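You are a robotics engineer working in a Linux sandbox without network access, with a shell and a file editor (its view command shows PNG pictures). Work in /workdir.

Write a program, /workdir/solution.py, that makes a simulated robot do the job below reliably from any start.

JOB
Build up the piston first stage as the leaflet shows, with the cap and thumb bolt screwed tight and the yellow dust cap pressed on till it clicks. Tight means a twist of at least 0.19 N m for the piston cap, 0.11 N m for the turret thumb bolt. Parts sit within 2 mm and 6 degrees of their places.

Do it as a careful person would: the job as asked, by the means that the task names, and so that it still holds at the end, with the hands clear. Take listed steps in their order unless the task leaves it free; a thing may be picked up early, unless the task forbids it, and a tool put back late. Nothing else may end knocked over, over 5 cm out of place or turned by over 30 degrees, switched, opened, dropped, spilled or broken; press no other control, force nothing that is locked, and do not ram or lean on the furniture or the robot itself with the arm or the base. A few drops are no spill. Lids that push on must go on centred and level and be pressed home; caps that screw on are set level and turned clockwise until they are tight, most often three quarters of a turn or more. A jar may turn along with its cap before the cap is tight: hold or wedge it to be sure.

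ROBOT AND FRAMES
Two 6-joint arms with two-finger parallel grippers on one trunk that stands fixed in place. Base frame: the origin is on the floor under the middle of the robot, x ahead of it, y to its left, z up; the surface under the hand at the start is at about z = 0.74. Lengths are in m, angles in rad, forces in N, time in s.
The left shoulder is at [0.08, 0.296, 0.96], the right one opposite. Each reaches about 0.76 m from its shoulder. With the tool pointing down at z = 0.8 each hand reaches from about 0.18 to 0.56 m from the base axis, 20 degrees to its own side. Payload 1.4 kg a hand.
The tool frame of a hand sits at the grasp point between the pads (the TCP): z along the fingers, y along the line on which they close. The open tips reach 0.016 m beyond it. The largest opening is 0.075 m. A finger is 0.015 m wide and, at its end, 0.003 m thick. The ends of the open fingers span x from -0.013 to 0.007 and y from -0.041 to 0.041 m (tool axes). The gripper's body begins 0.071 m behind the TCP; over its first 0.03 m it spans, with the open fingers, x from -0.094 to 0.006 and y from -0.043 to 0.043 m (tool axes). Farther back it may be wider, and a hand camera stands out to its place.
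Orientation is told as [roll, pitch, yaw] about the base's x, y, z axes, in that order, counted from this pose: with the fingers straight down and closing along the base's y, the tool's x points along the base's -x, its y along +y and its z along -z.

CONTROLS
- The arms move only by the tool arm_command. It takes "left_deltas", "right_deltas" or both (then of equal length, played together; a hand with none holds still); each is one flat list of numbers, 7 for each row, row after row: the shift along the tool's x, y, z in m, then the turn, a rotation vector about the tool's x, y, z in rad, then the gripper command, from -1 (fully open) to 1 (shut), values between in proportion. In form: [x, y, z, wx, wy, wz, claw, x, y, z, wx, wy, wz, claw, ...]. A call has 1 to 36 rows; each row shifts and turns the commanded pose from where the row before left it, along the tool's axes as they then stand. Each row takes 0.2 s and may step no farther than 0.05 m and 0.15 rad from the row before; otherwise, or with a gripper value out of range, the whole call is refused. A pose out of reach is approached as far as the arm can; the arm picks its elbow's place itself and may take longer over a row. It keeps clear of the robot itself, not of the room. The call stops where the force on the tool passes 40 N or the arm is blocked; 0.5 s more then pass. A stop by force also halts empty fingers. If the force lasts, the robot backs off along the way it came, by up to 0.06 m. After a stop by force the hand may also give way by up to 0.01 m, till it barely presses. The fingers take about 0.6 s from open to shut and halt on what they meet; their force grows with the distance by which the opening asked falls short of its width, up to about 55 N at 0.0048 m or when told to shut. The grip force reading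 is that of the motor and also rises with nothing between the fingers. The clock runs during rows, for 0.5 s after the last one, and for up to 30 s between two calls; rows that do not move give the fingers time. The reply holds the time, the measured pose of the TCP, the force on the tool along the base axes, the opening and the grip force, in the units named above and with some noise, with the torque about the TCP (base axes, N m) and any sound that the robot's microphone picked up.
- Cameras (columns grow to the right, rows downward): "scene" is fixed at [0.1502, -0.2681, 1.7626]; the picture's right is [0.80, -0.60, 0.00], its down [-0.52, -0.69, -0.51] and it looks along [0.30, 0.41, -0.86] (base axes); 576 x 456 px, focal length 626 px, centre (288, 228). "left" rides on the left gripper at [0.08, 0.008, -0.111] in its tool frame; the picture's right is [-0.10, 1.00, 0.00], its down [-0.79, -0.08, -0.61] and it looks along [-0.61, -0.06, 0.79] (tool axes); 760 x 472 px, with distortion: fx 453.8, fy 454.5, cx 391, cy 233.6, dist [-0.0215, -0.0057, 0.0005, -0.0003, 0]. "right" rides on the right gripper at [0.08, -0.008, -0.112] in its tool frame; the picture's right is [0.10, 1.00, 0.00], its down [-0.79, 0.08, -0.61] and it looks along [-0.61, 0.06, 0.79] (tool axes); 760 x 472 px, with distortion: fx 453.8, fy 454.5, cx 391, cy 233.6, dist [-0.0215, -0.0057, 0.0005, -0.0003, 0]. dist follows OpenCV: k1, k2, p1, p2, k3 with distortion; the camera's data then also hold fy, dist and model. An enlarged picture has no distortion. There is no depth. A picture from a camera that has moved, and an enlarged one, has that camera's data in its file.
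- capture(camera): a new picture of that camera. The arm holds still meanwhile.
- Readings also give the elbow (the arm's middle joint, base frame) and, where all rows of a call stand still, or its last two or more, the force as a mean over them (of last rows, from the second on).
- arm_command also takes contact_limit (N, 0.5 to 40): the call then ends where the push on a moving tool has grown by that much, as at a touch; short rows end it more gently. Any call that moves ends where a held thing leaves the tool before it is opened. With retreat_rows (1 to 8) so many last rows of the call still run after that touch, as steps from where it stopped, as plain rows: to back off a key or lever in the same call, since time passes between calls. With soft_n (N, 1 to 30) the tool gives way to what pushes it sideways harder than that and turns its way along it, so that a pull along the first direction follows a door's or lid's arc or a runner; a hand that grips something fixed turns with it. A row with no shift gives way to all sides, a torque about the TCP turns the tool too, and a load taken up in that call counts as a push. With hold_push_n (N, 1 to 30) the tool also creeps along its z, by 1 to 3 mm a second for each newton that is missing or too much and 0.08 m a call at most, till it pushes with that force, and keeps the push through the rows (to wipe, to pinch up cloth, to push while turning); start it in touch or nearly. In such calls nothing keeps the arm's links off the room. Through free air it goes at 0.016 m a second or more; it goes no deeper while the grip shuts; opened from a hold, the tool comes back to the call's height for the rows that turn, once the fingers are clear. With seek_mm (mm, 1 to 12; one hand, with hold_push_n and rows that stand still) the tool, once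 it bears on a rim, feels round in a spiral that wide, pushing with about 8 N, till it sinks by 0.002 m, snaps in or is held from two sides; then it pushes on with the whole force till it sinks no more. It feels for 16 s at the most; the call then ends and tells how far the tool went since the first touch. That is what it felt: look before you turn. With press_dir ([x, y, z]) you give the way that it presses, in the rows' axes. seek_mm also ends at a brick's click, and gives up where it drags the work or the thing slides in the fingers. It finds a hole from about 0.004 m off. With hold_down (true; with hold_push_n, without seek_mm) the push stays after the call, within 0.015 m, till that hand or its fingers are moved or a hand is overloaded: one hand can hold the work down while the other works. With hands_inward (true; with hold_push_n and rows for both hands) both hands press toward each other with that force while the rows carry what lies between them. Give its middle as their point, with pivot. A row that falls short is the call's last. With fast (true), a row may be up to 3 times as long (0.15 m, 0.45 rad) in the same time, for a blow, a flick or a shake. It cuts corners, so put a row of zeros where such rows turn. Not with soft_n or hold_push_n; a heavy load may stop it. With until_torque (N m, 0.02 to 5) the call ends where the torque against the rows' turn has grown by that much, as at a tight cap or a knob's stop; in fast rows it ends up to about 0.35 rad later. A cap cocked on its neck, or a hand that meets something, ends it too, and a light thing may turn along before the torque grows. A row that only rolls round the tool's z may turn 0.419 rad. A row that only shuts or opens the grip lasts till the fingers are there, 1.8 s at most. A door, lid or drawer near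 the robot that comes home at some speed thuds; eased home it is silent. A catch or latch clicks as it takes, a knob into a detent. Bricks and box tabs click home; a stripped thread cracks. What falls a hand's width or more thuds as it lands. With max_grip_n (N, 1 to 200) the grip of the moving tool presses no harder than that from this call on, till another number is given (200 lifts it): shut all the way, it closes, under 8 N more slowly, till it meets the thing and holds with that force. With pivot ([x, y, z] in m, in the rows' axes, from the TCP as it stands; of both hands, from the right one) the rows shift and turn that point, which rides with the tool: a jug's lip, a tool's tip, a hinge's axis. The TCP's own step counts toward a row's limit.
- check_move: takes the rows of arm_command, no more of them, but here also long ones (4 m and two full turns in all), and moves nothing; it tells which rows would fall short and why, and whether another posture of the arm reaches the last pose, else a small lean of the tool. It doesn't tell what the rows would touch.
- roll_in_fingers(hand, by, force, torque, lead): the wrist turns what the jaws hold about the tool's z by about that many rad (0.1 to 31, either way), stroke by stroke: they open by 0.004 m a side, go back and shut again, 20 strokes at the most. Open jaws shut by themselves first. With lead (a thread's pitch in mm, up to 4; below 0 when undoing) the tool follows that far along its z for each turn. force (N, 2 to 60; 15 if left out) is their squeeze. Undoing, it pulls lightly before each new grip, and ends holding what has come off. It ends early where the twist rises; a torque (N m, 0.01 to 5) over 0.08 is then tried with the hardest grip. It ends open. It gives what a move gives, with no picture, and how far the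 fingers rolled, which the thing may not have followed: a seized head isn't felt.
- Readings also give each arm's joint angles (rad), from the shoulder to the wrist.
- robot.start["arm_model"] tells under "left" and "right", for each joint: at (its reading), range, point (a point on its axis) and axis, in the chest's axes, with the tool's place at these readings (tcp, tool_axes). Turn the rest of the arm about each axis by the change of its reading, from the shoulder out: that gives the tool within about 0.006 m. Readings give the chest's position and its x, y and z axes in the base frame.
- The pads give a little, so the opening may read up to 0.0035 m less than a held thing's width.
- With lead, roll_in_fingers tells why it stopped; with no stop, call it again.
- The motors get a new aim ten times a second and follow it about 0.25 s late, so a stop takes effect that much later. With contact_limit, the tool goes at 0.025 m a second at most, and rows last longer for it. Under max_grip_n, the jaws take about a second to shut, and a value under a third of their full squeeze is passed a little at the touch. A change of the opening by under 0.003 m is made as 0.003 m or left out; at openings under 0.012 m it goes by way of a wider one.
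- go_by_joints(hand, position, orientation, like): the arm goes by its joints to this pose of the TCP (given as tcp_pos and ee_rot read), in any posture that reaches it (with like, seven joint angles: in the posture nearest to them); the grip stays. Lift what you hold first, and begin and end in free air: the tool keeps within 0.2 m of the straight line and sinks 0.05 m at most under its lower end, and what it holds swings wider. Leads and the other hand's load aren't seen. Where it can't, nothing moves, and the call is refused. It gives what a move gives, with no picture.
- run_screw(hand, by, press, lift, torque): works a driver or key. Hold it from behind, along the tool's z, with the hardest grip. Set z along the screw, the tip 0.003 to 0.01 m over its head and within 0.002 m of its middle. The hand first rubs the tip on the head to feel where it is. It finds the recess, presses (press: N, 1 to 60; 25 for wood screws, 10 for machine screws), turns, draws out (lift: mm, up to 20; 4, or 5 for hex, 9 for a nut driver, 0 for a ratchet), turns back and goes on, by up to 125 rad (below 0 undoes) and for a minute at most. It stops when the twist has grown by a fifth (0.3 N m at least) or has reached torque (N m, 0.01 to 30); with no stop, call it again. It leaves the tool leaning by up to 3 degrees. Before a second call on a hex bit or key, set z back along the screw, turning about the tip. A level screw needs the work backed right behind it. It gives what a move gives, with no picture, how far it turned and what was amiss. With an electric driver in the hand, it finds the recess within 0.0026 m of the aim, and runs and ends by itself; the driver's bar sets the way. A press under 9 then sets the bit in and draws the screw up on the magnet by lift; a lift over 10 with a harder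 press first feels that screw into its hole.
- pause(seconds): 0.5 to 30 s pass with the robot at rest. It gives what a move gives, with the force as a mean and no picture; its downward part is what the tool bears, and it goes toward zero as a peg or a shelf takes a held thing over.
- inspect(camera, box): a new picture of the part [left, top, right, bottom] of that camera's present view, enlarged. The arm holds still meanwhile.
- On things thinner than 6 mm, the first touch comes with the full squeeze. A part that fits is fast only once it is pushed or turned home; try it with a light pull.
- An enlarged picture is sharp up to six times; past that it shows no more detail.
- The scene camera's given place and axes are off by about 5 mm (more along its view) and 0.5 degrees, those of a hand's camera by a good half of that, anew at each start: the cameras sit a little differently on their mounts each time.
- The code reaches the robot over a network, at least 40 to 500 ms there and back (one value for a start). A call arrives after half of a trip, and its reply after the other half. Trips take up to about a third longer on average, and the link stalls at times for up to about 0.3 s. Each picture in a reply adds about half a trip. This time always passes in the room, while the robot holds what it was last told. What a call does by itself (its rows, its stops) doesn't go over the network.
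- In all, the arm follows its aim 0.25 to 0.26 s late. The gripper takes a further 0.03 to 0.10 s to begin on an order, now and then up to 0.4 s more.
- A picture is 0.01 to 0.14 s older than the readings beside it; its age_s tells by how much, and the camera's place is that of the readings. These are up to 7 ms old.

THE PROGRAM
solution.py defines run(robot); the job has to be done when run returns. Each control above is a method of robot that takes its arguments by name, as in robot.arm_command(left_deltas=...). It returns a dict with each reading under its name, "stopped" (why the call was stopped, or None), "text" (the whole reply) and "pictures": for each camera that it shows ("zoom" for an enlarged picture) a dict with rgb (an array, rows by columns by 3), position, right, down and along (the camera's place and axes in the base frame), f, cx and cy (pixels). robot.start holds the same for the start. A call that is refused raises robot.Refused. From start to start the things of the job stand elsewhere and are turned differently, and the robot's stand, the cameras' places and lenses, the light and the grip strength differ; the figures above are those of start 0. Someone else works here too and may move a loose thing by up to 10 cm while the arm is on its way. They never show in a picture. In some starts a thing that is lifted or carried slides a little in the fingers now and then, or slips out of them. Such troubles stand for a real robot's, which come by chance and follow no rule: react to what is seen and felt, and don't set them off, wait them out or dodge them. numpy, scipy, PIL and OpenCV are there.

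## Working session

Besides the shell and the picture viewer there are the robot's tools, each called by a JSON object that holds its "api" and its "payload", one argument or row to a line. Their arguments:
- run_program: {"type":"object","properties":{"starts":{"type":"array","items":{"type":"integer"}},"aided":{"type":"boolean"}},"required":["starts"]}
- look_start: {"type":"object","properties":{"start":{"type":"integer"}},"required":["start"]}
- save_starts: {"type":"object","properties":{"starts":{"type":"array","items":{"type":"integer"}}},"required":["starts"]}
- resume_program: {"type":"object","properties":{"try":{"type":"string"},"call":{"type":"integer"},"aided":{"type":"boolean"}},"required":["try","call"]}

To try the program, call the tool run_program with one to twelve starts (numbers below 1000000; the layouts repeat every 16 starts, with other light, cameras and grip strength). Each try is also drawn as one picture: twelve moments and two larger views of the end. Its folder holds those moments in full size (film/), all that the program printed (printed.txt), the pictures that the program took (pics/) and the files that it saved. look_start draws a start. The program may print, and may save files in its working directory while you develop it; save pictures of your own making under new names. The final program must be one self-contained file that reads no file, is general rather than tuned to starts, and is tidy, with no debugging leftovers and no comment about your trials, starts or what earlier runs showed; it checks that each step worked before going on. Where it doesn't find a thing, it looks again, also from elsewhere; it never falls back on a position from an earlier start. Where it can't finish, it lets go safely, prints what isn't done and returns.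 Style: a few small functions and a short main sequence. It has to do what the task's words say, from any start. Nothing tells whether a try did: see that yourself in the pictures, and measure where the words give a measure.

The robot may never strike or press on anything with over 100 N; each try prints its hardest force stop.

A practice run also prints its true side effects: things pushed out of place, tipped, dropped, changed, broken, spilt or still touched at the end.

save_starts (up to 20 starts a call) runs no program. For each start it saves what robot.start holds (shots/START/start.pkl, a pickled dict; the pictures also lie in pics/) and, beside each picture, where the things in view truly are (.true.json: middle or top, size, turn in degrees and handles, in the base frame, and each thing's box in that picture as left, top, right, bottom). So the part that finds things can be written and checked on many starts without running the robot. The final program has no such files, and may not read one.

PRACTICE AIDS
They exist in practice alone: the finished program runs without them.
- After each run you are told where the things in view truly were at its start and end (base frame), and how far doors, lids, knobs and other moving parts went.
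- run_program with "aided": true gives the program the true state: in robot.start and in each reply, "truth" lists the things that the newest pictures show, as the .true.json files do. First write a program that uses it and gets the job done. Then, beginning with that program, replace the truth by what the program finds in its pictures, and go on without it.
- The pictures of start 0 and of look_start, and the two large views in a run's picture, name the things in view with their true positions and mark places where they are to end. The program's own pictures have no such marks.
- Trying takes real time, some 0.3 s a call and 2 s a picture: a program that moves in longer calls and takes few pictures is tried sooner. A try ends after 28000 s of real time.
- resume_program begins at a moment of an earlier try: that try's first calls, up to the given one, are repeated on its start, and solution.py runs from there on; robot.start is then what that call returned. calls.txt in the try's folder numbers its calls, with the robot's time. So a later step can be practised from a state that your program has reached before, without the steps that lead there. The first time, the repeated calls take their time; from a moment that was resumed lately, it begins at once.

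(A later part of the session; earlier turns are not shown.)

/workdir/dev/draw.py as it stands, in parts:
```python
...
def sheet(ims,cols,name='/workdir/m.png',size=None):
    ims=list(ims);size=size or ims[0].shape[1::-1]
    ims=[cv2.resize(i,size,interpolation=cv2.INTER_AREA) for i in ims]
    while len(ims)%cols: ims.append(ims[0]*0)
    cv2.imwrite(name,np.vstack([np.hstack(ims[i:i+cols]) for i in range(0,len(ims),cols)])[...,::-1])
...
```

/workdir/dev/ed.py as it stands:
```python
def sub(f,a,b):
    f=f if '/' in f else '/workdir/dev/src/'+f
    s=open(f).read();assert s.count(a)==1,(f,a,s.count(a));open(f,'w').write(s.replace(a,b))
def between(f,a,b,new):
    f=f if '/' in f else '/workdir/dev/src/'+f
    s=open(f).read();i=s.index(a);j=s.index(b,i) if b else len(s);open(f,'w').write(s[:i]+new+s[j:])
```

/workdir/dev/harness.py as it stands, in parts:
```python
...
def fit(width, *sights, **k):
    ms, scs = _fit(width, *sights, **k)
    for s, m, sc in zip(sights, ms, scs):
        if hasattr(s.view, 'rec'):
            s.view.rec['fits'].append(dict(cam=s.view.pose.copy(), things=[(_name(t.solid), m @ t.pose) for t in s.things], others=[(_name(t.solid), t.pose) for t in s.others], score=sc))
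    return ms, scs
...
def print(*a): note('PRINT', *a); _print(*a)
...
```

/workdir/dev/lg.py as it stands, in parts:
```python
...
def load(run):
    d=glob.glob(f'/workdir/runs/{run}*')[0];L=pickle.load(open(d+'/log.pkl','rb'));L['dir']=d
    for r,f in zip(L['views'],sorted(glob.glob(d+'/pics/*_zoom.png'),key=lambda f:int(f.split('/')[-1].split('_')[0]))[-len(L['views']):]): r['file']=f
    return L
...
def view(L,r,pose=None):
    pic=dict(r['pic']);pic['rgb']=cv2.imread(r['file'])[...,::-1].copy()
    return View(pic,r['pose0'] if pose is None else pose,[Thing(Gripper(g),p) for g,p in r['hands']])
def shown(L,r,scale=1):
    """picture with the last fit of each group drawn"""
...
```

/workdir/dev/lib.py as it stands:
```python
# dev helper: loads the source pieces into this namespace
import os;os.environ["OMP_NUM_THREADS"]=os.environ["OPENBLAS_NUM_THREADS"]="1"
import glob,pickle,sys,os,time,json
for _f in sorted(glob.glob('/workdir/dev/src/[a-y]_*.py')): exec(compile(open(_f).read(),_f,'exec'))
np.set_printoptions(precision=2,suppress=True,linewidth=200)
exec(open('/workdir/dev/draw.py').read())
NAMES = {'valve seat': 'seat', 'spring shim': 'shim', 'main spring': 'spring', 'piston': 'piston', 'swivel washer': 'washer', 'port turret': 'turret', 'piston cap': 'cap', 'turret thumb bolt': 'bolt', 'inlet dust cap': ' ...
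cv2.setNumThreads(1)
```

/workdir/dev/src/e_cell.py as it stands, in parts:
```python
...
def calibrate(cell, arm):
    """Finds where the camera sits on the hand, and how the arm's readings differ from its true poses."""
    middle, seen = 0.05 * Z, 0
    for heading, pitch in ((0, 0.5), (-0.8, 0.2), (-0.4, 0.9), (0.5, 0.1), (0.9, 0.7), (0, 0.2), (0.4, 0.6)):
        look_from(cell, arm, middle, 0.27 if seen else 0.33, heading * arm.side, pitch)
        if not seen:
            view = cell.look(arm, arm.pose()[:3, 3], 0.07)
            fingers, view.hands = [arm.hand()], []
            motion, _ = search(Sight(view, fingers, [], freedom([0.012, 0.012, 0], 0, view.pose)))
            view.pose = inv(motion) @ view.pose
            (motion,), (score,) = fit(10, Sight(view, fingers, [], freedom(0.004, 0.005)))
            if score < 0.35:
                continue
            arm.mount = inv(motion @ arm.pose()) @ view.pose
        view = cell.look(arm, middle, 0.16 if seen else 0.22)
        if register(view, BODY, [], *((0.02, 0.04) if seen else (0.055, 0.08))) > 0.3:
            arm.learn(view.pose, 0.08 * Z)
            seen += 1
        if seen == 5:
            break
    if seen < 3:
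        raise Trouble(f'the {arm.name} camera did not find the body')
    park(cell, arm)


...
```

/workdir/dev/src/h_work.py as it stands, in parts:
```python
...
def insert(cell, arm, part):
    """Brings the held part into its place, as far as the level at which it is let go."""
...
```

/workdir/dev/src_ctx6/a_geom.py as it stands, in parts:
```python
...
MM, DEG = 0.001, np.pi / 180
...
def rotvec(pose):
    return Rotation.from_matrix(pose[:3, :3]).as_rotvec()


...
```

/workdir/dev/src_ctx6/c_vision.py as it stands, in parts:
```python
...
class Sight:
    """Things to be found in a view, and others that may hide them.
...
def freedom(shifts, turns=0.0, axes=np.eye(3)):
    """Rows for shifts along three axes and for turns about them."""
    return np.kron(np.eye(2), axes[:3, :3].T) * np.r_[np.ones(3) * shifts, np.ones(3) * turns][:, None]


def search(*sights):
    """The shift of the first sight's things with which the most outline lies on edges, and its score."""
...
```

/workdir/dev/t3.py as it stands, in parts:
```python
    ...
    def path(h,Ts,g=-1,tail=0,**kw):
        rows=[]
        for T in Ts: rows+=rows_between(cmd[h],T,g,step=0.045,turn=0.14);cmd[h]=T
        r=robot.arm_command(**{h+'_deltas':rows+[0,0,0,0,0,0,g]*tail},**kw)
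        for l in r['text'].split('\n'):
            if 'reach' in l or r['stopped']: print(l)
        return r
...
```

```bash
cd /workdir; ls runs | tail -14; cat dev/tm.py; python3 dev/tm.py 020 2>&1 | head -40; cat dev/st.py
```

```text
019_start2
019_start3
020_start48
020_start49
020_start50
020_start51
020_start52
020_start53
020_start54
020_start55
020_start56
020_start58
020_start60
020_start62
import sys,pickle,re,numpy as np,collections
for s in sys.argv[2:]:
    L=pickle.load(open(f'/workdir/runs/{sys.argv[1]}_start{s}/log.pkl','rb'));C=L['calls']
    marks=[(int(l[1:].split()[0]),l.split()[-1]) for l in L['notes'] if 'CHECKPOINT' in l]+[(len(C),'end')]
    t=[0]
    for c in C: t.append(c['reply'].get('time_s',t[-1]))
    n0=0;out=[]
    for n,name in marks:
        if n>n0: out.append('%s %.0f/%.1f'%(name,t[n]-t[n0],sum(c['real'] for c in C[n0:n])/max(t[n]-t[n0],1)))
        n0=n
    rows=sum(len(v)//7 for c in C for k,v in c['kw'].items() if 'deltas' in k);cmd=[c for c in C if c['name']=='arm_command'];ins=[c for c in C if c['name']=='inspect']
    print(s,*out,'| rows',rows,'cmds',len(cmd),'pics',len(ins),'real/pic %.1f'%np.mean([c['real'] for c in ins]))
import sys,re
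for s in sys.argv[2:]:
    out=[]
    for l in open(f'/workdir/runs/{sys.argv[1]}_start{s}/log.txt'):
        m=re.match(r'\[(\d+) (\d+)s\] stroke (\w+) (\d+) ([\d.]+) (-?\d+) of (\d+) (row \d+)?(.*)\[\((.*)\), \((.*)\)\]',l)
        if m:
            a=[float(x) for x in m[11].split(',')];k='T' if 'torque' in m[9] else 'L' if 'left the' in m[9] else 'B' if m[8] else ''
            out.append(('s' if int(m[4])>30 else '')+m[6]+k+':%d'%round(a[0]*100)+('g%d'%(a[1]*1000) if abs(a[1]-(.0415 if m[3]=='cap' else .0249))>.0015 else ''))
        elif 'seen_at_place cap' in l or 'seen_at_place bolt' in l: out.append('\n  <'+re.sub(r'\s+',' ',l.split('seen_at_place ')[1].strip())+'>')
    print(s,' '.join(out))
```

```bash
cd /workdir; head -60 runs/020_start53/log.txt | cut -c1-230
```

```text
[40 55s] station -0.06 0.20 11
[54 66s] station 0.04 0.11 11
[63 79s] station -0.06 0.33 7
[78 90s] station -0.06 -0.17 11
[92 100s] station 0.04 -0.11 11
[106 111s] station -0.13 -0.06 11
[106 111s] origin err [-7.  2.  0.]
[106 111s] CHECKPOINT setup
[106 111s] plan cap left lean 90 w 43 cost 1.69 (array([ 55.  , 159.  ,  21.55]), array([0., 1., 0.]))
[110 133s]   recognise cap 0.24 [-177.   98.   18.] [-0.97  0.25 -0.03] err [-11.6   2.7  -2.9]
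[110 133s] PRINT trying again: the cap lies at another angle
[110 133s] plan cap left lean 98 w 43 cost 1.73 (array([ 55.  , 159.  ,  21.55]), array([0., 1., 0.]))
[113 145s]   recognise cap 0.17 [-171.   99.   16.] [-0.97  0.24 -0.03] err [-5.6  4.1 -5.3]
[115 153s]   settle 2 [-1.45  0.65 -0.68]
[116 153s]   recognise cap 0.14 [-170.   98.   14.] [-0.97  0.24 -0.03] err [-5.4  3.1 -6.7]
[119 161s]   settle 3 [0.33 0.79 2.22]
[120 163s]   creep [ -0.17  -0.64 -16.24] went [ -1.33  -0.34 -18.22]
[122 166s] pick gap 41.20 of 42.80
[125 176s]   settle 2 [-0.31 -0.88 -4.37]
[127 178s]   creep [-0.   -0.   -7.63] went [-1.51 -0.02 -7.54]
[129 181s] set_down cap
[129 181s] plan seat left lean -7 w 12 cost 0.24 None
[132 188s]   recognise seat 0.63 [-23. 250.   4.] [ 0. -0.  1.] err [ 0.8 13.  -3.5]
[134 194s]   settle 2 [0.72 1.51 1.48]
[135 194s]   recognise seat 0.55 [-23. 249.   2.] [ 0. -0.  1.] err [ 1.  11.8 -6.2]
[136 197s]   settle 1 [ 0.13 -0.24  1.11]
[137 199s]   creep [ -0.    -0.   -15.11] went [ -0.01  -0.53 -14.65]
[139 203s] pick gap 10.90 of 11.80
[143 211s] watch xyz [ 3.75 -2.65 99.97] tilt [ 0.02 -0.66] load [-0.18 -0.98 27.14] -8 sc [0.11 0.29 0.25 0.26 0.16 0.14] err [ 0.8  2.3 -0. ]
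[145 218s]   settle 2 [ 0.02 -0.23  1.88]
[147 218s] watch xyz [ 0.15  0.36 91.7 ] tilt [-0.35 -0.3 ] load [-0.05 -2.08 26.94] -8 sc [0.25 0.29 0.23 0.22 0.15 0.21] err [ 1.1  1.3 -0.3]
[148 223s]   settle 1 [0.1  0.14 2.28]
[150 223s] watch xyz [-0.36 -0.92 91.68] tilt [-0.23 -0.03] load [-0.26 -3.33 27.25] -8 sc [0.32 0.47] err [-0.4  0.1 -0.3]
[156 238s]   settle 6 [1.75 0.25 1.37]
[158 238s] watch xyz [ 1.52  0.35 89.84] tilt [-0.11 -0.11] load [-0.3  -3.51 27.31] -7 sc [0.49] err [-0.5  0.3 -0.2]
[162 248s]   settle 4 [ 0.18 -0.76 -0.91]
[164 248s] watch xyz [ 0.21 -1.05 88.7 ] tilt [ 0.2  -0.09] load [-0.27 -3.62 27.29] -7 sc [0.48] err [ 0.2 -0.1 -0.3]
[167 254s]   creep [-0.  -0.  -8.7] went [-0.41  0.45 -4.6 ]
[169 254s] watch xyz [-0.17 -0.8  84.26] tilt [ 0.24 -0.15] load [-0.46 -3.72 27.55] -7 sc [0.35 0.28 0.33 0.23 0.26 0.2 ] err [-0.1  0.2  0.3]
[172 258s] watch xyz [ 2.56 -3.68 95.29] tilt [-0.13  0.27] load [-0.34 -3.74 27.42] -7 sc [0.49] err [-0.5  0.4  0.3]
[176 269s]   settle 4 [ 0.26 -0.71 -0.87]
[178 269s] watch xyz [-0.07 -0.38 88.71] tilt [0.12 0.12] load [-0.35 -3.75 27.31] -7 sc [0.5] err [-0.  -0.4 -0.3]
[181 275s]   creep [-0.   -0.   -8.71] went [-0.41  0.55 -5.01]
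[183 275s] watch xyz [-0.76  0.01 84.37] tilt [0.15 0.09] load [-0.31 -3.73 27.37] -7 sc [0.35 0.34 0.27 0.37 0.23 0.26] err [0.3 0.  0.4]
[186 279s] watch xyz [ 0.62 -0.77 92.35] tilt [-0.09  0.12] load [-0.31 -3.74 27.42] -7 sc [0.5] err [-0.4  0.2  0.3]
[189 287s]   settle 3 [0.23 0.04 0.27]
[191 287s] watch xyz [ 0.32  0.42 90.1 ] tilt [-0.15 -0.19] load [-0.36 -3.74 27.37] -7 sc [0.53] err [ 0.3 -0.6  0.1]
[194 293s]   creep [ -0.   -0.  -10.1] went [ 0.02 -0.99 -6.01]
[196 293s] watch xyz [ 0.52 -0.56 84.23] tilt [-0.49  0.1 ] load [-0.51 -3.76 27.51] -7 sc [0.4  0.39 0.4  0.28 0.36 0.2 ] err [ 0.5 -0.5  0.2]
[199 297s] watch xyz [-0.36 -0.79 91.68] tilt [-0.25  0.1 ] load [-0.38 -3.75 27.43] -7 sc [0.49] err [-0.4  0.2 -0.3]
[200 301s]   settle 1 [ 0.14 -0.3   1.22]
[202 301s] watch xyz [-0.49  0.19 90.44] tilt [-0.04  0.16] load [-0.32 -3.75 27.28] -7 sc [0.51] err [-0.5  0.2  0.4]
[205 307s]   creep [ -0.    -0.   -10.44] went [ 0.23 -0.49 -7.32]
[207 307s] watch xyz [ 3.64 -2.44 79.78] tilt [-0.01  0.16] load [-3.33 -3.79 32.33] -8 sc [0.35 0.38 0.38 0.22 0.28 0.25] err [ 2.6 -2.4 -4.2]
[208 311s]   creep [-0.   -0.   -0.78] went [ 0.  -0.1 -0.1]
[210 311s] watch xyz [ 2.37 -1.63 81.65] tilt [0.05 0.1 ] load [-2.17 -3.77 30.3 ] -8 sc [0.36 0.39 0.34 0.24 0.3  0.24] err [ 1.4 -1.6 -2.3]
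[213 318s] seen_at_place seat left 74.80 sc 0.30 true [-0.  0. 58.]
[214 318s] seen_at_place seat right 68.00 sc 0.00 true [-0.  0. 58.]
[214 318s] CHECKPOINT seat
[214 318s] plan shim left lean -0 w 29 cost 0.25 None
```

```bash
cd /workdir; cat > dev/t22.py <<'E'
from lg import *
ims=[]
for s in (48,49,50,51,52,53,54,55,56,58,60,62):
    L=load(f'020_start{s}')
    for r in L['views'][:16]:
        if r['span']==0.07 and r['fits']:
            f=r['fits'][-1]
            tool=f['things'][0][1]
            m=inv(tool)@f['cam']; m0=r['mount']
            print(s,r['eye'],'%.2f'%f['score'],(m-m0)[:3,3]*1000,rotvec(inv(m0)@m)/DEG)
            if s in (53,): ims.append(shown(L,r))
sheet(ims,2,size=(760,472))
E
cd dev; python3 t22.py
```

```text
48 left 0.80 [ 0.23 -0.46  0.07] [-0.21  0.04  0.  ]
48 right 0.84 [-0.18 -2.13 -2.27] [-0.12 -0.07 -0.  ]
49 left 0.80 [ 2.97  0.34 -1.34] [-0.11  0.11  0.24]
49 right 0.83 [-0.61 -0.58  3.36] [-0.12 -0.09 -0.12]
50 left 0.82 [ 3.83  1.12 -1.03] [0.05 0.2  0.33]
50 right 0.77 [-0.65 -3.6   0.36] [-0.11 -0.09  0.01]
51 left 0.82 [ 0.23  1.46 -0.3 ] [-0.19  0.15  0.17]
51 right 0.82 [-2.34 -1.81  5.57] [-0.1   0.01  0.03]
52 left 0.82 [-1.28  0.54  1.14] [-0.15  0.09 -0.09]
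52 right 0.84 [ 1.79 -1.72 -3.53] [-0.1  -0.06  0.13]
53 left 0.38 [-0.21 -4.81  2.15] [ 0.07  0.05 -0.06]
53 right 0.83 [ 1.26 -1.34 -4.12] [-0.09 -0.02 -0.11]
54 left 0.86 [ 1.91  0.14 -2.93] [-0.14 -0.04 -0.43]
54 right 0.80 [ 0.66 -0.3   0.11] [-0.09 -0.03  0.09]
55 left 0.78 [-0.41 -0.12  0.89] [-0.03  0.04  0.13]
55 right 0.77 [-0.13 -1.62 -2.33] [-0.07 -0.27 -0.26]
56 left 0.83 [ 0.46 -1.08 -0.97] [-0.02  0.03  0.19]
56 right 0.77 [-1.83  1.53 -1.75] [-0.16 -0.17 -0.36]
58 left 0.85 [ 1.49  0.15 -3.29] [-0.15  0.13  0.03]
58 right 0.86 [ 0.23 -0.06  4.45] [ 0.03 -0.17 -0.19]
60 left 0.84 [2.71 1.86 0.3 ] [-0.04  0.12  0.22]
60 right 0.83 [ 1.29 -2.97  0.35] [-0.05 -0.07  0.03]
62 left 0.79 [ 2.49  0.04 -3.99] [-0.1   0.13  0.18]
62 right 0.87 [ 2.6   1.36 -4.47] [-0.19 -0.07 -0.31]
```

View /workdir/m.png

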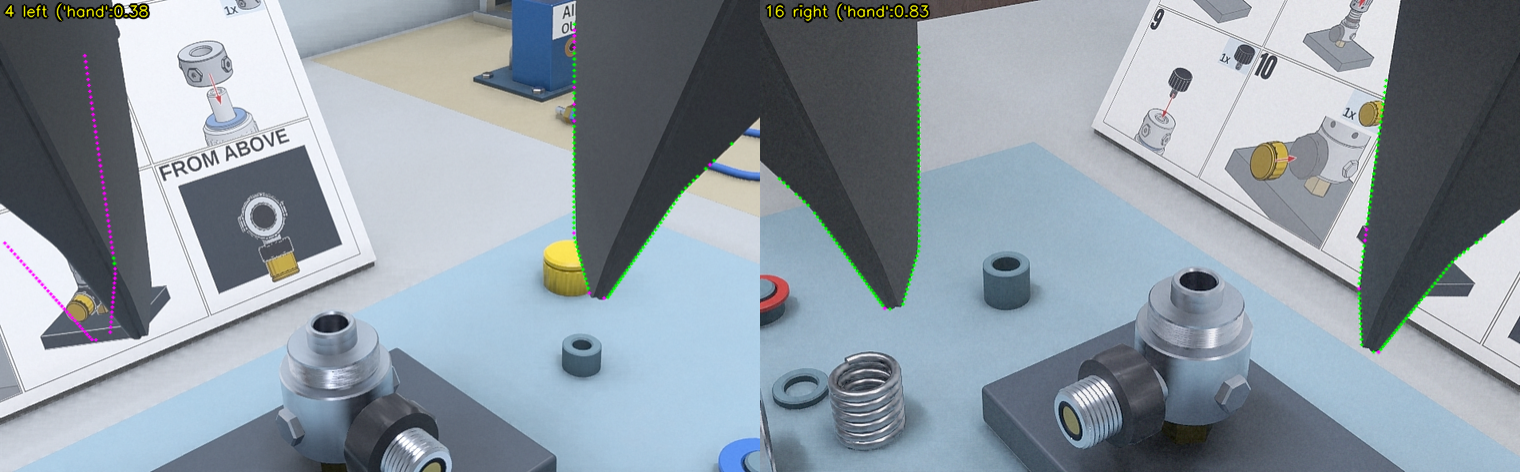

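```bash
cd /workdir/dev; cat > t23.py <<'E'
from lg import *
L=load('020_start53')
for c in L['calls'][:16]:
    r=c['reply']; print(c['n'],c['name'],r.get('time_s'),r.get('left_grip_width'),r.get('left_finger_force'),r.get('right_grip_width'), {k:(len(v)//7,v[6]) for k,v in c['kw'].items() if 'deltas' in k})
print([ (r['n'],r['eye'],[h[0] for h in r['hands']]) for r in L['views'][:12]])
for s in (48,49,50,51,52,53,54,55,56,58,60,62):
    L=load(f'020_start{s}')
    print(s,[(c['reply'].get('left_grip_width'),c['reply'].get('right_grip_width')) for c in L['calls'][:3]])
E
python3 t23.py; cat ../runs/020_start53/calls.txt | head -8 | cut -c1-200
```

```text
1 go_by_joints 1.6 0.075 0.0 0.075 {}
2 go_by_joints 3.6 0.075 0.1 0.075 {}
3 arm_command 6.8 0.075 0.0 0.075 {'left_deltas': (11, -1.0)}
4 inspect None None None None {}
5 inspect None None None None {}
6 arm_command 11.3 0.075 0.2 0.075 {'left_deltas': (9, -1.0)}
7 inspect None None None None {}
8 arm_command 14.9 0.075 0.0 0.075 {'left_deltas': (8, -1.0)}
9 inspect None None None None {}
10 arm_command 19.8 0.075 0.1 0.075 {'left_deltas': (14, -1.0)}
11 inspect None None None None {}
12 arm_command 23.1 0.075 0.1 0.075 {'left_deltas': (7, -1.0)}
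13 inspect None None None None {}
14 arm_command 27.9 0.075 0.1 0.075 {'left_deltas': (14, -1.0)}
15 arm_command 32.0 0.075 0.1 0.075 {'right_deltas': (15, -1.0)}
16 inspect None None None None {}
[(4, 'left', [0.075, 0.075]), (5, 'left', [0.075, 0.075]), (7, 'left', [0.075, 0.075]), (9, 'left', [0.075, 0.075]), (11, 'left', [0.075, 0.075]), (13, 'left', [0.075, 0.075]), (16, 'right', [0.075, 0.075]), (17, 'right', [0.075, 0.075]), (19, 'right', [0.075, 0.075]), (21, 'right', [0.075, 0.075]), (23, 'right', [0.075, 0.075]), (25, 'right', [0.075, 0.075])]
48 [(0.075, 0.075), (0.075, 0.075), (0.075, 0.075)]
49 [(0.075, 0.075), (0.075, 0.075), (0.075, 0.075)]
50 [(0.075, 0.075), (0.075, 0.075), (0.075, 0.075)]
51 [(0.075, 0.075), (0.075, 0.075), (0.075, 0.075)]
52 [(0.0749, 0.0749), (0.0749, 0.0749), (0.0749, 0.0749)]
53 [(0.075, 0.075), (0.075, 0.075), (0.075, 0.075)]
54 [(0.075, 0.075), (0.075, 0.075), (0.075, 0.075)]
55 [(0.0752, 0.0752), (0.0752, 0.0752), (0.0752, 0.0752)]
56 [(0.075, 0.075), (0.075, 0.075), (0.075, 0.075)]
58 [(0.0749, 0.0749), (0.0749, 0.0749), (0.0749, 0.0749)]
60 [(0.0749, 0.0749), (0.0749, 0.0749), (0.0749, 0.0749)]
62 [(0.075, 0.075), (0.075, 0.075), (0.075, 0.075)]
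1 1.6 s go_by_joints
2 3.6 s go_by_joints
3 6.8 s arm_command
4 7.2 s inspect
5 8.0 s inspect
6 11.3 s arm_command
7 11.8 s inspect
8 14.9 s arm_command
```

```bash
cd /workdir/dev; cat > t22.py <<'E'
from lg import *
ims=[]
for s in (48,49,50,51,52,53,54,55,56,58,60,62):
    L=load(f'020_start{s}')
    for r in L['views'][:16]:
        if r['span']==0.07 and r['fits']:
            v=view(L,r); k=0 if r['eye']=='left' else 1
            fingers,v.hands=[v.hands[k]],[]
            t=time.time()
            motion,sc=search(Sight(v,fingers,[],freedom([0.012,0.012,0.02],0,v.pose)))
            v.pose=inv(motion)@v.pose
            (motion,),(score,)=fit(10,Sight(v,fingers,[],freedom(0.004,0.005)))
            m=inv(motion@fingers[0].pose)@v.pose; m0=r['mount']
            print(s,r['eye'],'%.2f %.2f'%(sc,score),(inv(m0)@m)[:3,3]*1000,rotvec(inv(m0)@m)/DEG,'%.1f'%(time.time()-t), r['pic']['f'], L['lens'][r['eye']]['f'])
E
python3 t22.py
```

```text
48 left 0.64 0.80 [-0.47 -0.19 -0.06] [-0.21  0.04  0.01] 0.1 922.2 453.8
48 right 0.65 0.84 [-2.13  1.37 -1.82] [-0.12 -0.07  0.  ] 0.1 922.9 453.8
49 left 0.68 0.80 [ 0.04 -1.54 -2.9 ] [-0.11  0.11  0.24] 0.1 922.5 453.8
49 right 0.64 0.84 [-0.65 -1.63  3.  ] [-0.13 -0.09 -0.12] 0.1 922.5 453.8
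50 left 0.65 0.81 [ 0.73 -2.47 -3.24] [0.04 0.21 0.33] 0.1 920.0 453.8
50 right 0.63 0.77 [-3.65  0.    0.48] [-0.11 -0.09  0.01] 0.1 927.1 453.8
51 left 0.67 0.82 [ 1.43 -0.11 -0.46] [-0.19  0.15  0.17] 0.1 922.2 453.8
51 right 0.67 0.82 [-2.04 -1.71  5.73] [-0.1   0.01  0.03] 0.1 924.5 453.8
52 left 0.68 0.82 [0.66 0.27 1.65] [-0.15  0.09 -0.08] 0.1 921.4 453.8
52 right 0.67 0.83 [-1.53  0.63 -4.01] [-0.11 -0.06  0.13] 0.1 922.9 453.8
53 left 0.70 0.77 [ -1.98   0.32 -10.18] [-0.12  0.06  0.14] 0.1 912.3 453.8
53 right 0.64 0.83 [-1.21  1.43 -4.12] [-0.09 -0.02 -0.11] 0.1 925.7 453.8
54 left 0.65 0.86 [-0.06  0.28 -3.5 ] [-0.14 -0.03 -0.43] 0.1 921.4 453.8
54 right 0.64 0.80 [-0.23 -0.62 -0.33] [-0.09 -0.03  0.09] 0.1 922.1 453.8
55 left 0.71 0.78 [-0.08 -0.22  0.96] [-0.03  0.04  0.13] 0.1 922.1 453.8
55 right 0.66 0.76 [-1.62  1.4  -1.87] [-0.07 -0.27 -0.26] 0.1 921.8 453.8
56 left 0.65 0.83 [-1.13  0.32 -0.99] [-0.02  0.03  0.19] 0.1 924.1 453.8
56 right 0.63 0.77 [ 1.35  2.63 -0.19] [-0.16 -0.17 -0.36] 0.1 926.4 453.8
58 left 0.71 0.85 [-0.02  0.84 -3.53] [-0.16  0.13  0.03] 0.1 924.8 453.8
58 right 0.73 0.86 [-0.03 -2.92  3.38] [ 0.03 -0.16 -0.19] 0.1 925.4 453.8
60 left 0.70 0.84 [ 1.59 -2.46 -1.53] [-0.04  0.12  0.22] 0.1 924.0 453.8
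60 right 0.67 0.83 [-2.83 -1.46 -0.69] [-0.05 -0.07  0.03] 0.1 923.3 453.8
62 left 0.67 0.79 [-0.2   0.49 -4.68] [-0.1   0.13  0.17] 0.1 920.4 453.8
62 right 0.68 0.87 [ 1.61  0.8  -5.05] [-0.19 -0.07 -0.31] 0.1 923.7 453.8
```

```bash
cd /workdir; python3 - <<'E'
import sys; sys.path.insert(0,'dev')
from ed import *
sub('e_cell.py',"freedom([0.012, 0.012, 0], 0, view.pose)))\n            view.pose","freedom([0.012, 0.012, 0.02], 0, view.pose)))\n            view.pose")
sub('e_cell.py',"if score < 0.35:\n                continue","if score < 0.55:\n                continue")
E
grep -v "settle\|creep\|station" runs/020_start60/log.txt | grep -v "stroke" | cut -c1-200 | head -150
```

```text
[111 90s] origin err [11.  8.  0.]
[111 90s] CHECKPOINT setup
[111 90s] plan seat right lean -0 w 12 cost 0.20 None
[114 100s]   recognise seat 0.69 [ -60. -222.    8.] [-0.  0.  1.] err [-3.7 -0.6  0.4]
[117 106s]   recognise seat 0.68 [ -60. -222.    8.] [-0.  0.  1.] err [-4.1 -0.8 -0.5]
[120 112s] pick gap 10.60 of 11.80
[124 123s] watch xyz [ -3.11   3.64 100.07] tilt [ 0.16 -0.15] load [-1.56 -0.   23.77] -0 sc [0.33 0.59] err [-0.1 -0.4  0.1]
[128 128s] watch xyz [-1.01  1.64 90.01] tilt [-0.11 -0.05] load [-1.68 -0.04 23.93] -0 sc [0.58] err [-0.  -0.4  0. ]
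[131 132s] watch xyz [ 0.13  0.37 89.84] tilt [-0.09  0.02] load [-1.73 -0.03 23.99] -0 sc [0.6] err [ 0.1 -0.6 -0.2]
[134 134s] watch xyz [ 0.02 -0.57 79.82] tilt [-0.03  0.08] load [-1.69 -0.04 23.96] -0 sc [0.51] err [ 0.  -0.6 -0.2]
[137 137s] watch xyz [-0.05 -0.47 78.05] tilt [0.1  0.14] load [-1.81 -0.05 24.15] -0 sc [0.41 0.41 0.34 0.41 0.22 0.19] err [-0.  -0.4  0. ]
[140 142s] seen_at_place seat left 86.14 sc 0.34 true [ 0.  0. 58.]
[141 142s] seen_at_place seat right 75.10 sc 0.33 true [ 0.  0. 58.]
[141 142s] CHECKPOINT seat
[141 142s] plan shim right lean -0 w 29 cost 0.23 None
[145 152s]   recognise shim 0.53 [-97. 193.  15.] [ 0. -0.  1.] err [-2.3  3.2  4.5]
[147 156s]   recognise shim 0.54 [-95. 192.  14.] [ 0. -0.  1.] err [0.2 1.6 4.4]
[151 164s] pick gap 28.10 of 29.10
[155 172s] watch xyz [ -2.02   2.56 102.38] tilt [ 0.17 -0.15] load [-0.58  0.04 10.4 ] -0 sc [0.22 0.58] err [-0.  -0.4 -0.1]
[160 180s] watch xyz [-0.33  0.75 88.69] tilt [ 0.26 -0.57] load [-0.78  0.06 10.7 ] -0 sc [0.6] err [-0.3 -0.3  0.2]
[164 185s] watch xyz [ 0.25 -0.42 88.49] tilt [ 0.43 -0.15] load [-0.87  0.08 10.79] -0 sc [0.59] err [ 0.3 -0.4 -0. ]
[170 190s] watch xyz [ 0.66 -0.12 82.08] tilt [ 0.21 -0.01] load [-0.92  0.08 10.96] -0 sc [0.55] err [-0.3 -0.1 -0.4]
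[173 195s] seen_at_place shim left 77.60 sc 0.50 true [ 0.   0.  77.5]
[173 195s] CHECKPOINT shim
[173 195s] plan spring right lean -0 w 27 cost 0.06 None
[177 204s]   recognise spring 0.45 [-118.   84.   15.] [ 0. -0.  1.] err [-1.9  2.2  1.3]
[179 208s]   recognise spring 0.51 [-117.   83.   16.] [-0. -0.  1.] err [-0.5  0.7  2.2]
[184 218s] pick gap 26.20 of 27.00
[188 225s] watch xyz [ -1.46   1.93 101.22] tilt [0.31 0.24] load [ 0.56  0.14 25.48] -0 sc [0.41 0.4  0.31 0.44 0.36 0.35] err [ 0.6 -0.   0.2]
[191 231s] watch xyz [-0.55  0.61 88.41] tilt [ 0.42 -0.27] load [ 0.35  0.19 25.49] 0 sc [0.43] err [ 0.6 -0.5  0.4]
[197 240s] watch xyz [-0.11  0.24 88.85] tilt [ 0.29 -0.4 ] load [ 0.25  0.21 25.55] 0 sc [0.45] err [-0.  -0.9 -0.1]
[200 243s] watch xyz [ 0.    0.24 81.09] tilt [ 0.64 -0.58] load [ 0.14  0.18 25.34] 1 sc [0.42 0.37 0.42 0.43 0.38 0.3 ] err [0.2 0.1 0.1]
[203 248s] seen_at_place spring left 81.41 sc 0.31 true [ 0.  0. 81.]
[203 248s] CHECKPOINT spring
[203 248s] plan piston left lean -23 w 33 cost 0.14 None
[207 261s]   recognise piston 0.56 [ 85. 253.  17.] [ 0. -0.  1.] err [-3.8  1.  -4.9]
[210 267s]   recognise piston 0.62 [ 85. 252.  18.] [ 0.01 -0.01  1.  ] err [-4.1  0.4 -4.2]
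[213 273s] pick gap 31.90 of 32.90
[217 282s] watch xyz [ -2.37   1.18 115.95] tilt [ 0.49 -1.02] load [15.8   0.04 48.84] -11 sc [0.64 0.64] err [-0.2 -0.2  0.4]
[224 294s] watch xyz [ 0.37  0.89 90.73] tilt [ 0.03 -0.02] load [15.72 -0.   49.14] -11 sc [0.62] err [ 0.4 -0.1  0.2]
[230 304s] watch xyz [ 0.23  0.88 89.94] tilt [-0.05  0.  ] load [15.71  0.02 49.23] -11 sc [0.63] err [ 0.2 -0.1  0.4]
[234 309s] watch xyz [ 0.29  0.08 89.94] tilt [-0.13  0.07] load [15.67 -0.   49.31] -11 sc [0.66] err [0.2 0.1 0.4]
[237 312s] watch xyz [-0.22  0.45 80.14] tilt [-0.14  0.18] load [15.64 -0.01 49.33] -11 sc [0.65] err [-0.3  0.5 -0.4]
[240 315s] watch xyz [-0.07 -0.06 74.42] tilt [-0.24  0.24] load [15.56  0.01 49.36] -11 sc [0.69] err [-0.2  0.  -0.1]
[243 319s] seen_at_place piston left 73.10 sc 0.74 true [ 0.   0.  73.5]
[243 319s] CHECKPOINT piston
[243 319s] plan cap left lean -82 w 43 cost 0.62 None
[247 331s]   recognise cap 0.51 [ 50. 178.  18.] [ 0.71  0.71 -0.01] err [-4.8  2.1 -3.4]
[251 340s]   recognise cap 0.57 [ 49. 176.  18.] [ 0.71  0.7  -0.01] err [-6.2 -0.5 -2.8]
[257 351s] pick gap 42.20 of 42.80
[261 363s] watch xyz [ -5.34   2.14 119.88] tilt [ 1.11 -2.27] load [35.04 -0.16 10.23] -82 sc [0.64 0.65] err [ 0.5  0.5 -0.2]
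[268 375s] watch xyz [  1.36   1.7  118.96] tilt [0.19 0.06] load [34.72 -0.24 10.43] -82 sc [0.6] err [ 0.5  0.7 -0. ]
[275 387s] watch xyz [ -0.62   0.82 117.49] tilt [-0.28 -0.57] load [35.17 -0.26 10.47] -81 sc [0.61] err [ 0.2  0.4 -0.5]
[283 400s] watch xyz [ -1.21   0.83 119.56] tilt [ 0.1  -0.44] load [35.03 -0.24 10.63] -81 sc [0.62] err [0.9 0.5 0.6]
[288 407s] watch xyz [ -0.28   0.63 121.12] tilt [ 0.12 -0.3 ] load [34.97 -0.23 10.66] -81 sc [0.64] err [0.8 0.4 0.1]
[291 410s] watch xyz [ -0.43   0.39 113.2 ] tilt [ 0.21 -0.36] load [34.94 -0.21 10.57] -82 sc [0.63] err [0.7 0.1 0.2]
[296 417s] watch xyz [ 0.37  1.04 71.84] tilt [0.43 0.15] load [35.16 -0.28 10.31] -82 sc [0.58] err [ 0.7  1.1 -0.2]
[302 428s] seen_at_place cap left 72.10 sc 0.54 true [ 0.  0. 72.]
[306 439s] sight 0.59 [-0.53 -0.48  1.16] yaws [-90.0] [-162.0] [-90.0]
[308 442s] sight 0.62 [0.38 0.42 0.3 ] yaws [-90.0] [-162.0] [-90.0]
[343 574s]   ! stopped in row 19 (right hand): the torque grew by the amount asked; the commanded pose is now the measured one
[347 582s]   ! stopped in row 5 (right hand): the torque grew by the amount asked; the commanded pose is now the measured one
[351 589s]   ! stopped in row 7 (right hand): the torque grew by the amount asked; the commanded pose is now the measured one
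[359 599s] seen_at_place cap left 68.18 sc 0.55 true [ 0.  0. 68.]
[359 599s] CHECKPOINT cap
[359 599s] plan washer right lean -0 w 34 cost 0.23 None
[359 599s] PRINT trying again: no free way for the left arm
[359 599s] plan washer right lean 15 w 34 cost 0.30 None
[359 599s] PRINT trying again: no free way for the left arm
[359 599s] plan washer right lean -15 w 34 cost 0.31 None
[359 599s] PRINT trying again: no free way for the left arm
[359 599s] plan washer right lean -0 w 34 cost 0.43 None
[359 599s] PRINT trying again: no free way for the left arm
[359 599s] plan washer right lean 30 w 34 cost 0.45 None
[359 599s] PRINT trying again: no free way for the left arm
[359 599s] plan washer left lean -30 w 34 cost 0.48 None
[363 612s]   recognise washer 0.57 [ -97. -126.   15.] [0. 0. 1.] err [ 3.1 -0.9  5.5]
[369 624s]   recognise washer 0.49 [-100. -127.   15.] [0.   0.01 1.  ] err [ 0.3 -1.7  4.9]
[377 639s] pick gap 31.90 of 33.70
[381 647s] watch xyz [ -0.03  -3.77 167.87] tilt [-0.    0.45] load [ 1.05  0.08 12.63] -28 sc [0.19 0.55] err [-0.   0.2  0.4]
[387 657s] watch xyz [  3.91   2.2  154.37] tilt [-0.11  0.07] load [ 0.96  0.08 12.8 ] -28 sc [0.49] err [-0.1  0.2  0.9]
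[390 660s] watch xyz [  0.42   0.1  152.37] tilt [0.07 0.2 ] load [ 0.74  0.07 13.12] -28 sc [0.53] err [0.4 0.1 0.9]
[395 664s] watch xyz [ -0.12   0.32 144.8 ] tilt [ 0.35 -0.13] load [ 0.89  0.11 12.84] -29 sc [0.52] err [0.9 0.3 0.3]
[398 668s] watch xyz [  0.04  -0.31 130.05] tilt [ 0.39 -0.23] load [ 0.89  0.08 13.04] -29 sc [0.54] err [ 0.1 -0.3  0.5]
[401 672s] seen_at_place washer left 125.28 sc 0.51 true [  0.    0.  124.5]
[401 672s] CHECKPOINT washer
[401 672s] plan turret right lean -7 w 38 cost 0.42 None
[405 682s] PRINT trying again: the right arm fell short
[405 682s] plan turret right lean 45 w 38 cost 0.45 None
[408 688s]   recognise turret 0.61 [-120. -288.    8.] [ 0.04 -0.42  0.91] err [-5.7  3.3  0.5]
[408 688s] PRINT trying again: the turret lies at another angle
[408 688s] plan turret right lean -23 w 38 cost 0.18 None
[411 694s]   recognise turret 0.57 [-118. -288.    7.] [ 0.03 -0.41  0.91] err [-3.7  2.8 -0.1]
[413 698s]   recognise turret 0.61 [-117. -288.    7.] [ 0.03 -0.41  0.91] err [-3.3  3.   0.1]
[417 706s] pick gap 37.20 of 37.80
[421 716s] watch xyz [ -2.76  -2.35 164.52] tilt [0.28 0.59] load [ 5.15 -0.02 20.51] 19 sc [0.57 0.56] err [ 0.3 -0.2  0.5]
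[428 728s] watch xyz [ -1.31   1.34 153.06] tilt [-0.02  0.03] load [ 5.04 -0.03 20.59] 19 sc [0.58] err [-0.3 -0.7  1.1]
[434 737s] watch xyz [  0.28  -1.11 152.89] tilt [-0.17 -0.04] load [ 4.91 -0.02 20.71] 19 sc [0.55] err [ 0.2 -0.1  1.9]
[437 741s] watch xyz [  0.86   0.31 153.92] tilt [-0.32 -0.04] load [ 4.97 -0.01 20.63] 19 sc [0.57] err [-0.2 -0.7  0.9]
[440 744s] watch xyz [ -0.25  -0.41 142.72] tilt [0.4  0.37] load [ 4.98  0.   20.75] 19 sc [0.59] err [-0.2 -0.3  0.7]
[443 747s] watch xyz [  0.21  -0.24 129.18] tilt [0.35 0.2 ] load [ 4.94  0.03 20.76] 19 sc [0.58] err [ 0.3 -0.2  0.2]
[446 751s] seen_at_place turret left 128.28 sc 0.48 true [  0.   0. 128.]
[446 751s] CHECKPOINT turret
[446 751s] plan bolt right lean -15 w 25 cost 0.13 None
[450 764s]   recognise bolt 0.47 [  94. -213.   12.] [0. 0. 1.] err [-2.8  2.4  0.4]
[455 774s]   recognise bolt 0.42 [  94. -211.   12.] [0. 0. 1.] err [-2.8  3.5 -0.1]
[461 784s] pick gap 24.70 of 25.10
[465 794s] watch xyz [ -0.03   1.5  167.84] tilt [-0.18 -0.3 ] load [ 6.16  0.02 28.8 ] -14 sc [0.58 0.59] err [-0.1  0.4  0.3]
[468 798s] watch xyz [ -0.98   2.09 153.94] tilt [-0.02  0.19] load [ 6.35  0.01 28.39] -14 sc [0.54] err [0.  0.1 0.4]
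[473 806s] watch xyz [  0.98   0.05 153.86] tilt [-0.14 -0.1 ] load [ 6.41 -0.02 28.3 ] -14 sc [0.57] err [-0.1  0.   0.4]
[477 811s] watch xyz [  0.33  -0.24 153.64] tilt [0.09 0.04] load [ 6.42 -0.03 28.32] -14 sc [0.56] err [ 0.3 -0.2  0.1]
[480 814s] watch xyz [ -0.07   0.33 144.21] tilt [-0.11 -0.23] load [ 6.19 -0.02 28.5 ] -14 sc [0.55] err [-0.1  0.3 -0.3]
[486 820s] watch xyz [  0.01   0.39 144.23] tilt [-0.32 -0.32] load [ 6.05 -0.02 28.61] -14 sc [0.55] err [-0.1  0.3 -0.3]
[489 825s] seen_at_place bolt left 144.04 sc 0.65 true [  0.    0.  144.5]
[493 836s] sight 0.56 [-0.49  0.56  1.35] yaws [-90.0] [-161.0] [16.0]
[495 838s] sight 0.58 [-1.64  2.84 -0.33] yaws [-90.0] [-161.0] [16.0]
[550 1056s]   ! stopped in row 23 (right hand): the held thing left the tool; the commanded pose is now the measured one
[558 1085s]   ! stopped in row 13 (right hand): the held thing left the tool; the commanded pose is now the measured one
[566 1116s]   ! stopped in row 24 (right hand): the held thing left the tool; the commanded pose is now the measured one
[574 1146s]   ! stopped in row 14 (right hand): the held thing left the tool; the commanded pose is now the measured one
[578 1165s]   ! stopped in row 30 (right hand): the torque grew by the amount asked; the commanded pose is now the measured one
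[586 1188s]   ! stopped in row 25 (right hand): the held thing left the tool; the commanded pose is now the measured one
[602 1253s]   ! stopped in row 25 (right hand): the held thing left the tool; the commanded pose is now the measured one
[606 1267s]   ! stopped in row 11 (right hand): the torque grew by the amount asked; the commanded pose is now the measured one
[614 1292s]   ! stopped in row 21 (right hand): the held thing left the tool; the commanded pose is now the measured one
[630 1359s]   ! stopped in row 18 (right hand): the held thing left the tool; the commanded pose is now the measured one
[730 1794s]   ! stopped in row 13 (right hand): the torque grew by the amount asked; the commanded pose is now the measured one
[734 1802s]   ! stopped in row 10 (right hand): the torque grew by the amount asked; the commanded pose is now the measured one
[742 1814s] seen_at_place bolt left 138.28 sc 0.62 true [ -1.    0.  138.5]
[751 1830s] sight 0.59 [ 2.63  1.22 -0.19] yaws [-91.0] [-163.0] [14.0]
[753 1837s]   ! stopped in row 10 (right hand): the torque grew by the amount asked; the commanded pose is now the measured one
[756 1839s] sight 0.58 [-0.35  2.51 -0.1 ] yaws [-91.0] [-163.0] [14.0]
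[761 1851s] sight 0.58 [0.68 0.06 0.03] yaws [-91.0] [-163.0] [14.0]
[763 1854s] CHECKPOINT bolt
[763 1854s] Traceback (most recent call last):
  File "solution.py", line 1457, in run
    (globals().get('experiment') or _real_run)(SPY)
    ~~~~~~~~~~~~~~~~~~~~~~~~~~~~~~~~~~~~~~~~~~^^^^^
  File "solution.py", line 1401, in run
    mount(cell, left[0])
    ~~~~~^^^^^^^^^^^^^^^
  File "solution.py", line 1533, in mount
    _mount(cell, part); checkpoint(cell, part.name)
    ~~~~~~^^^^^^^^^^^^
  File "solution.py", line 1385, in mount
    persist(lambda: carry(cell, part, shunned), 12, f'put the {part.name} in its place')
    ~~~~~~~^^^^^^^^^^^^^^^^^^^^^^^^^^^^^^^^^^^^^^^^^^^^^^^^^^^^^^^^^^^^^^^^^^^^^^^^^^^^^
  File "solution.py", line 1366, in persist
    if step():
       ~~~~^^
```

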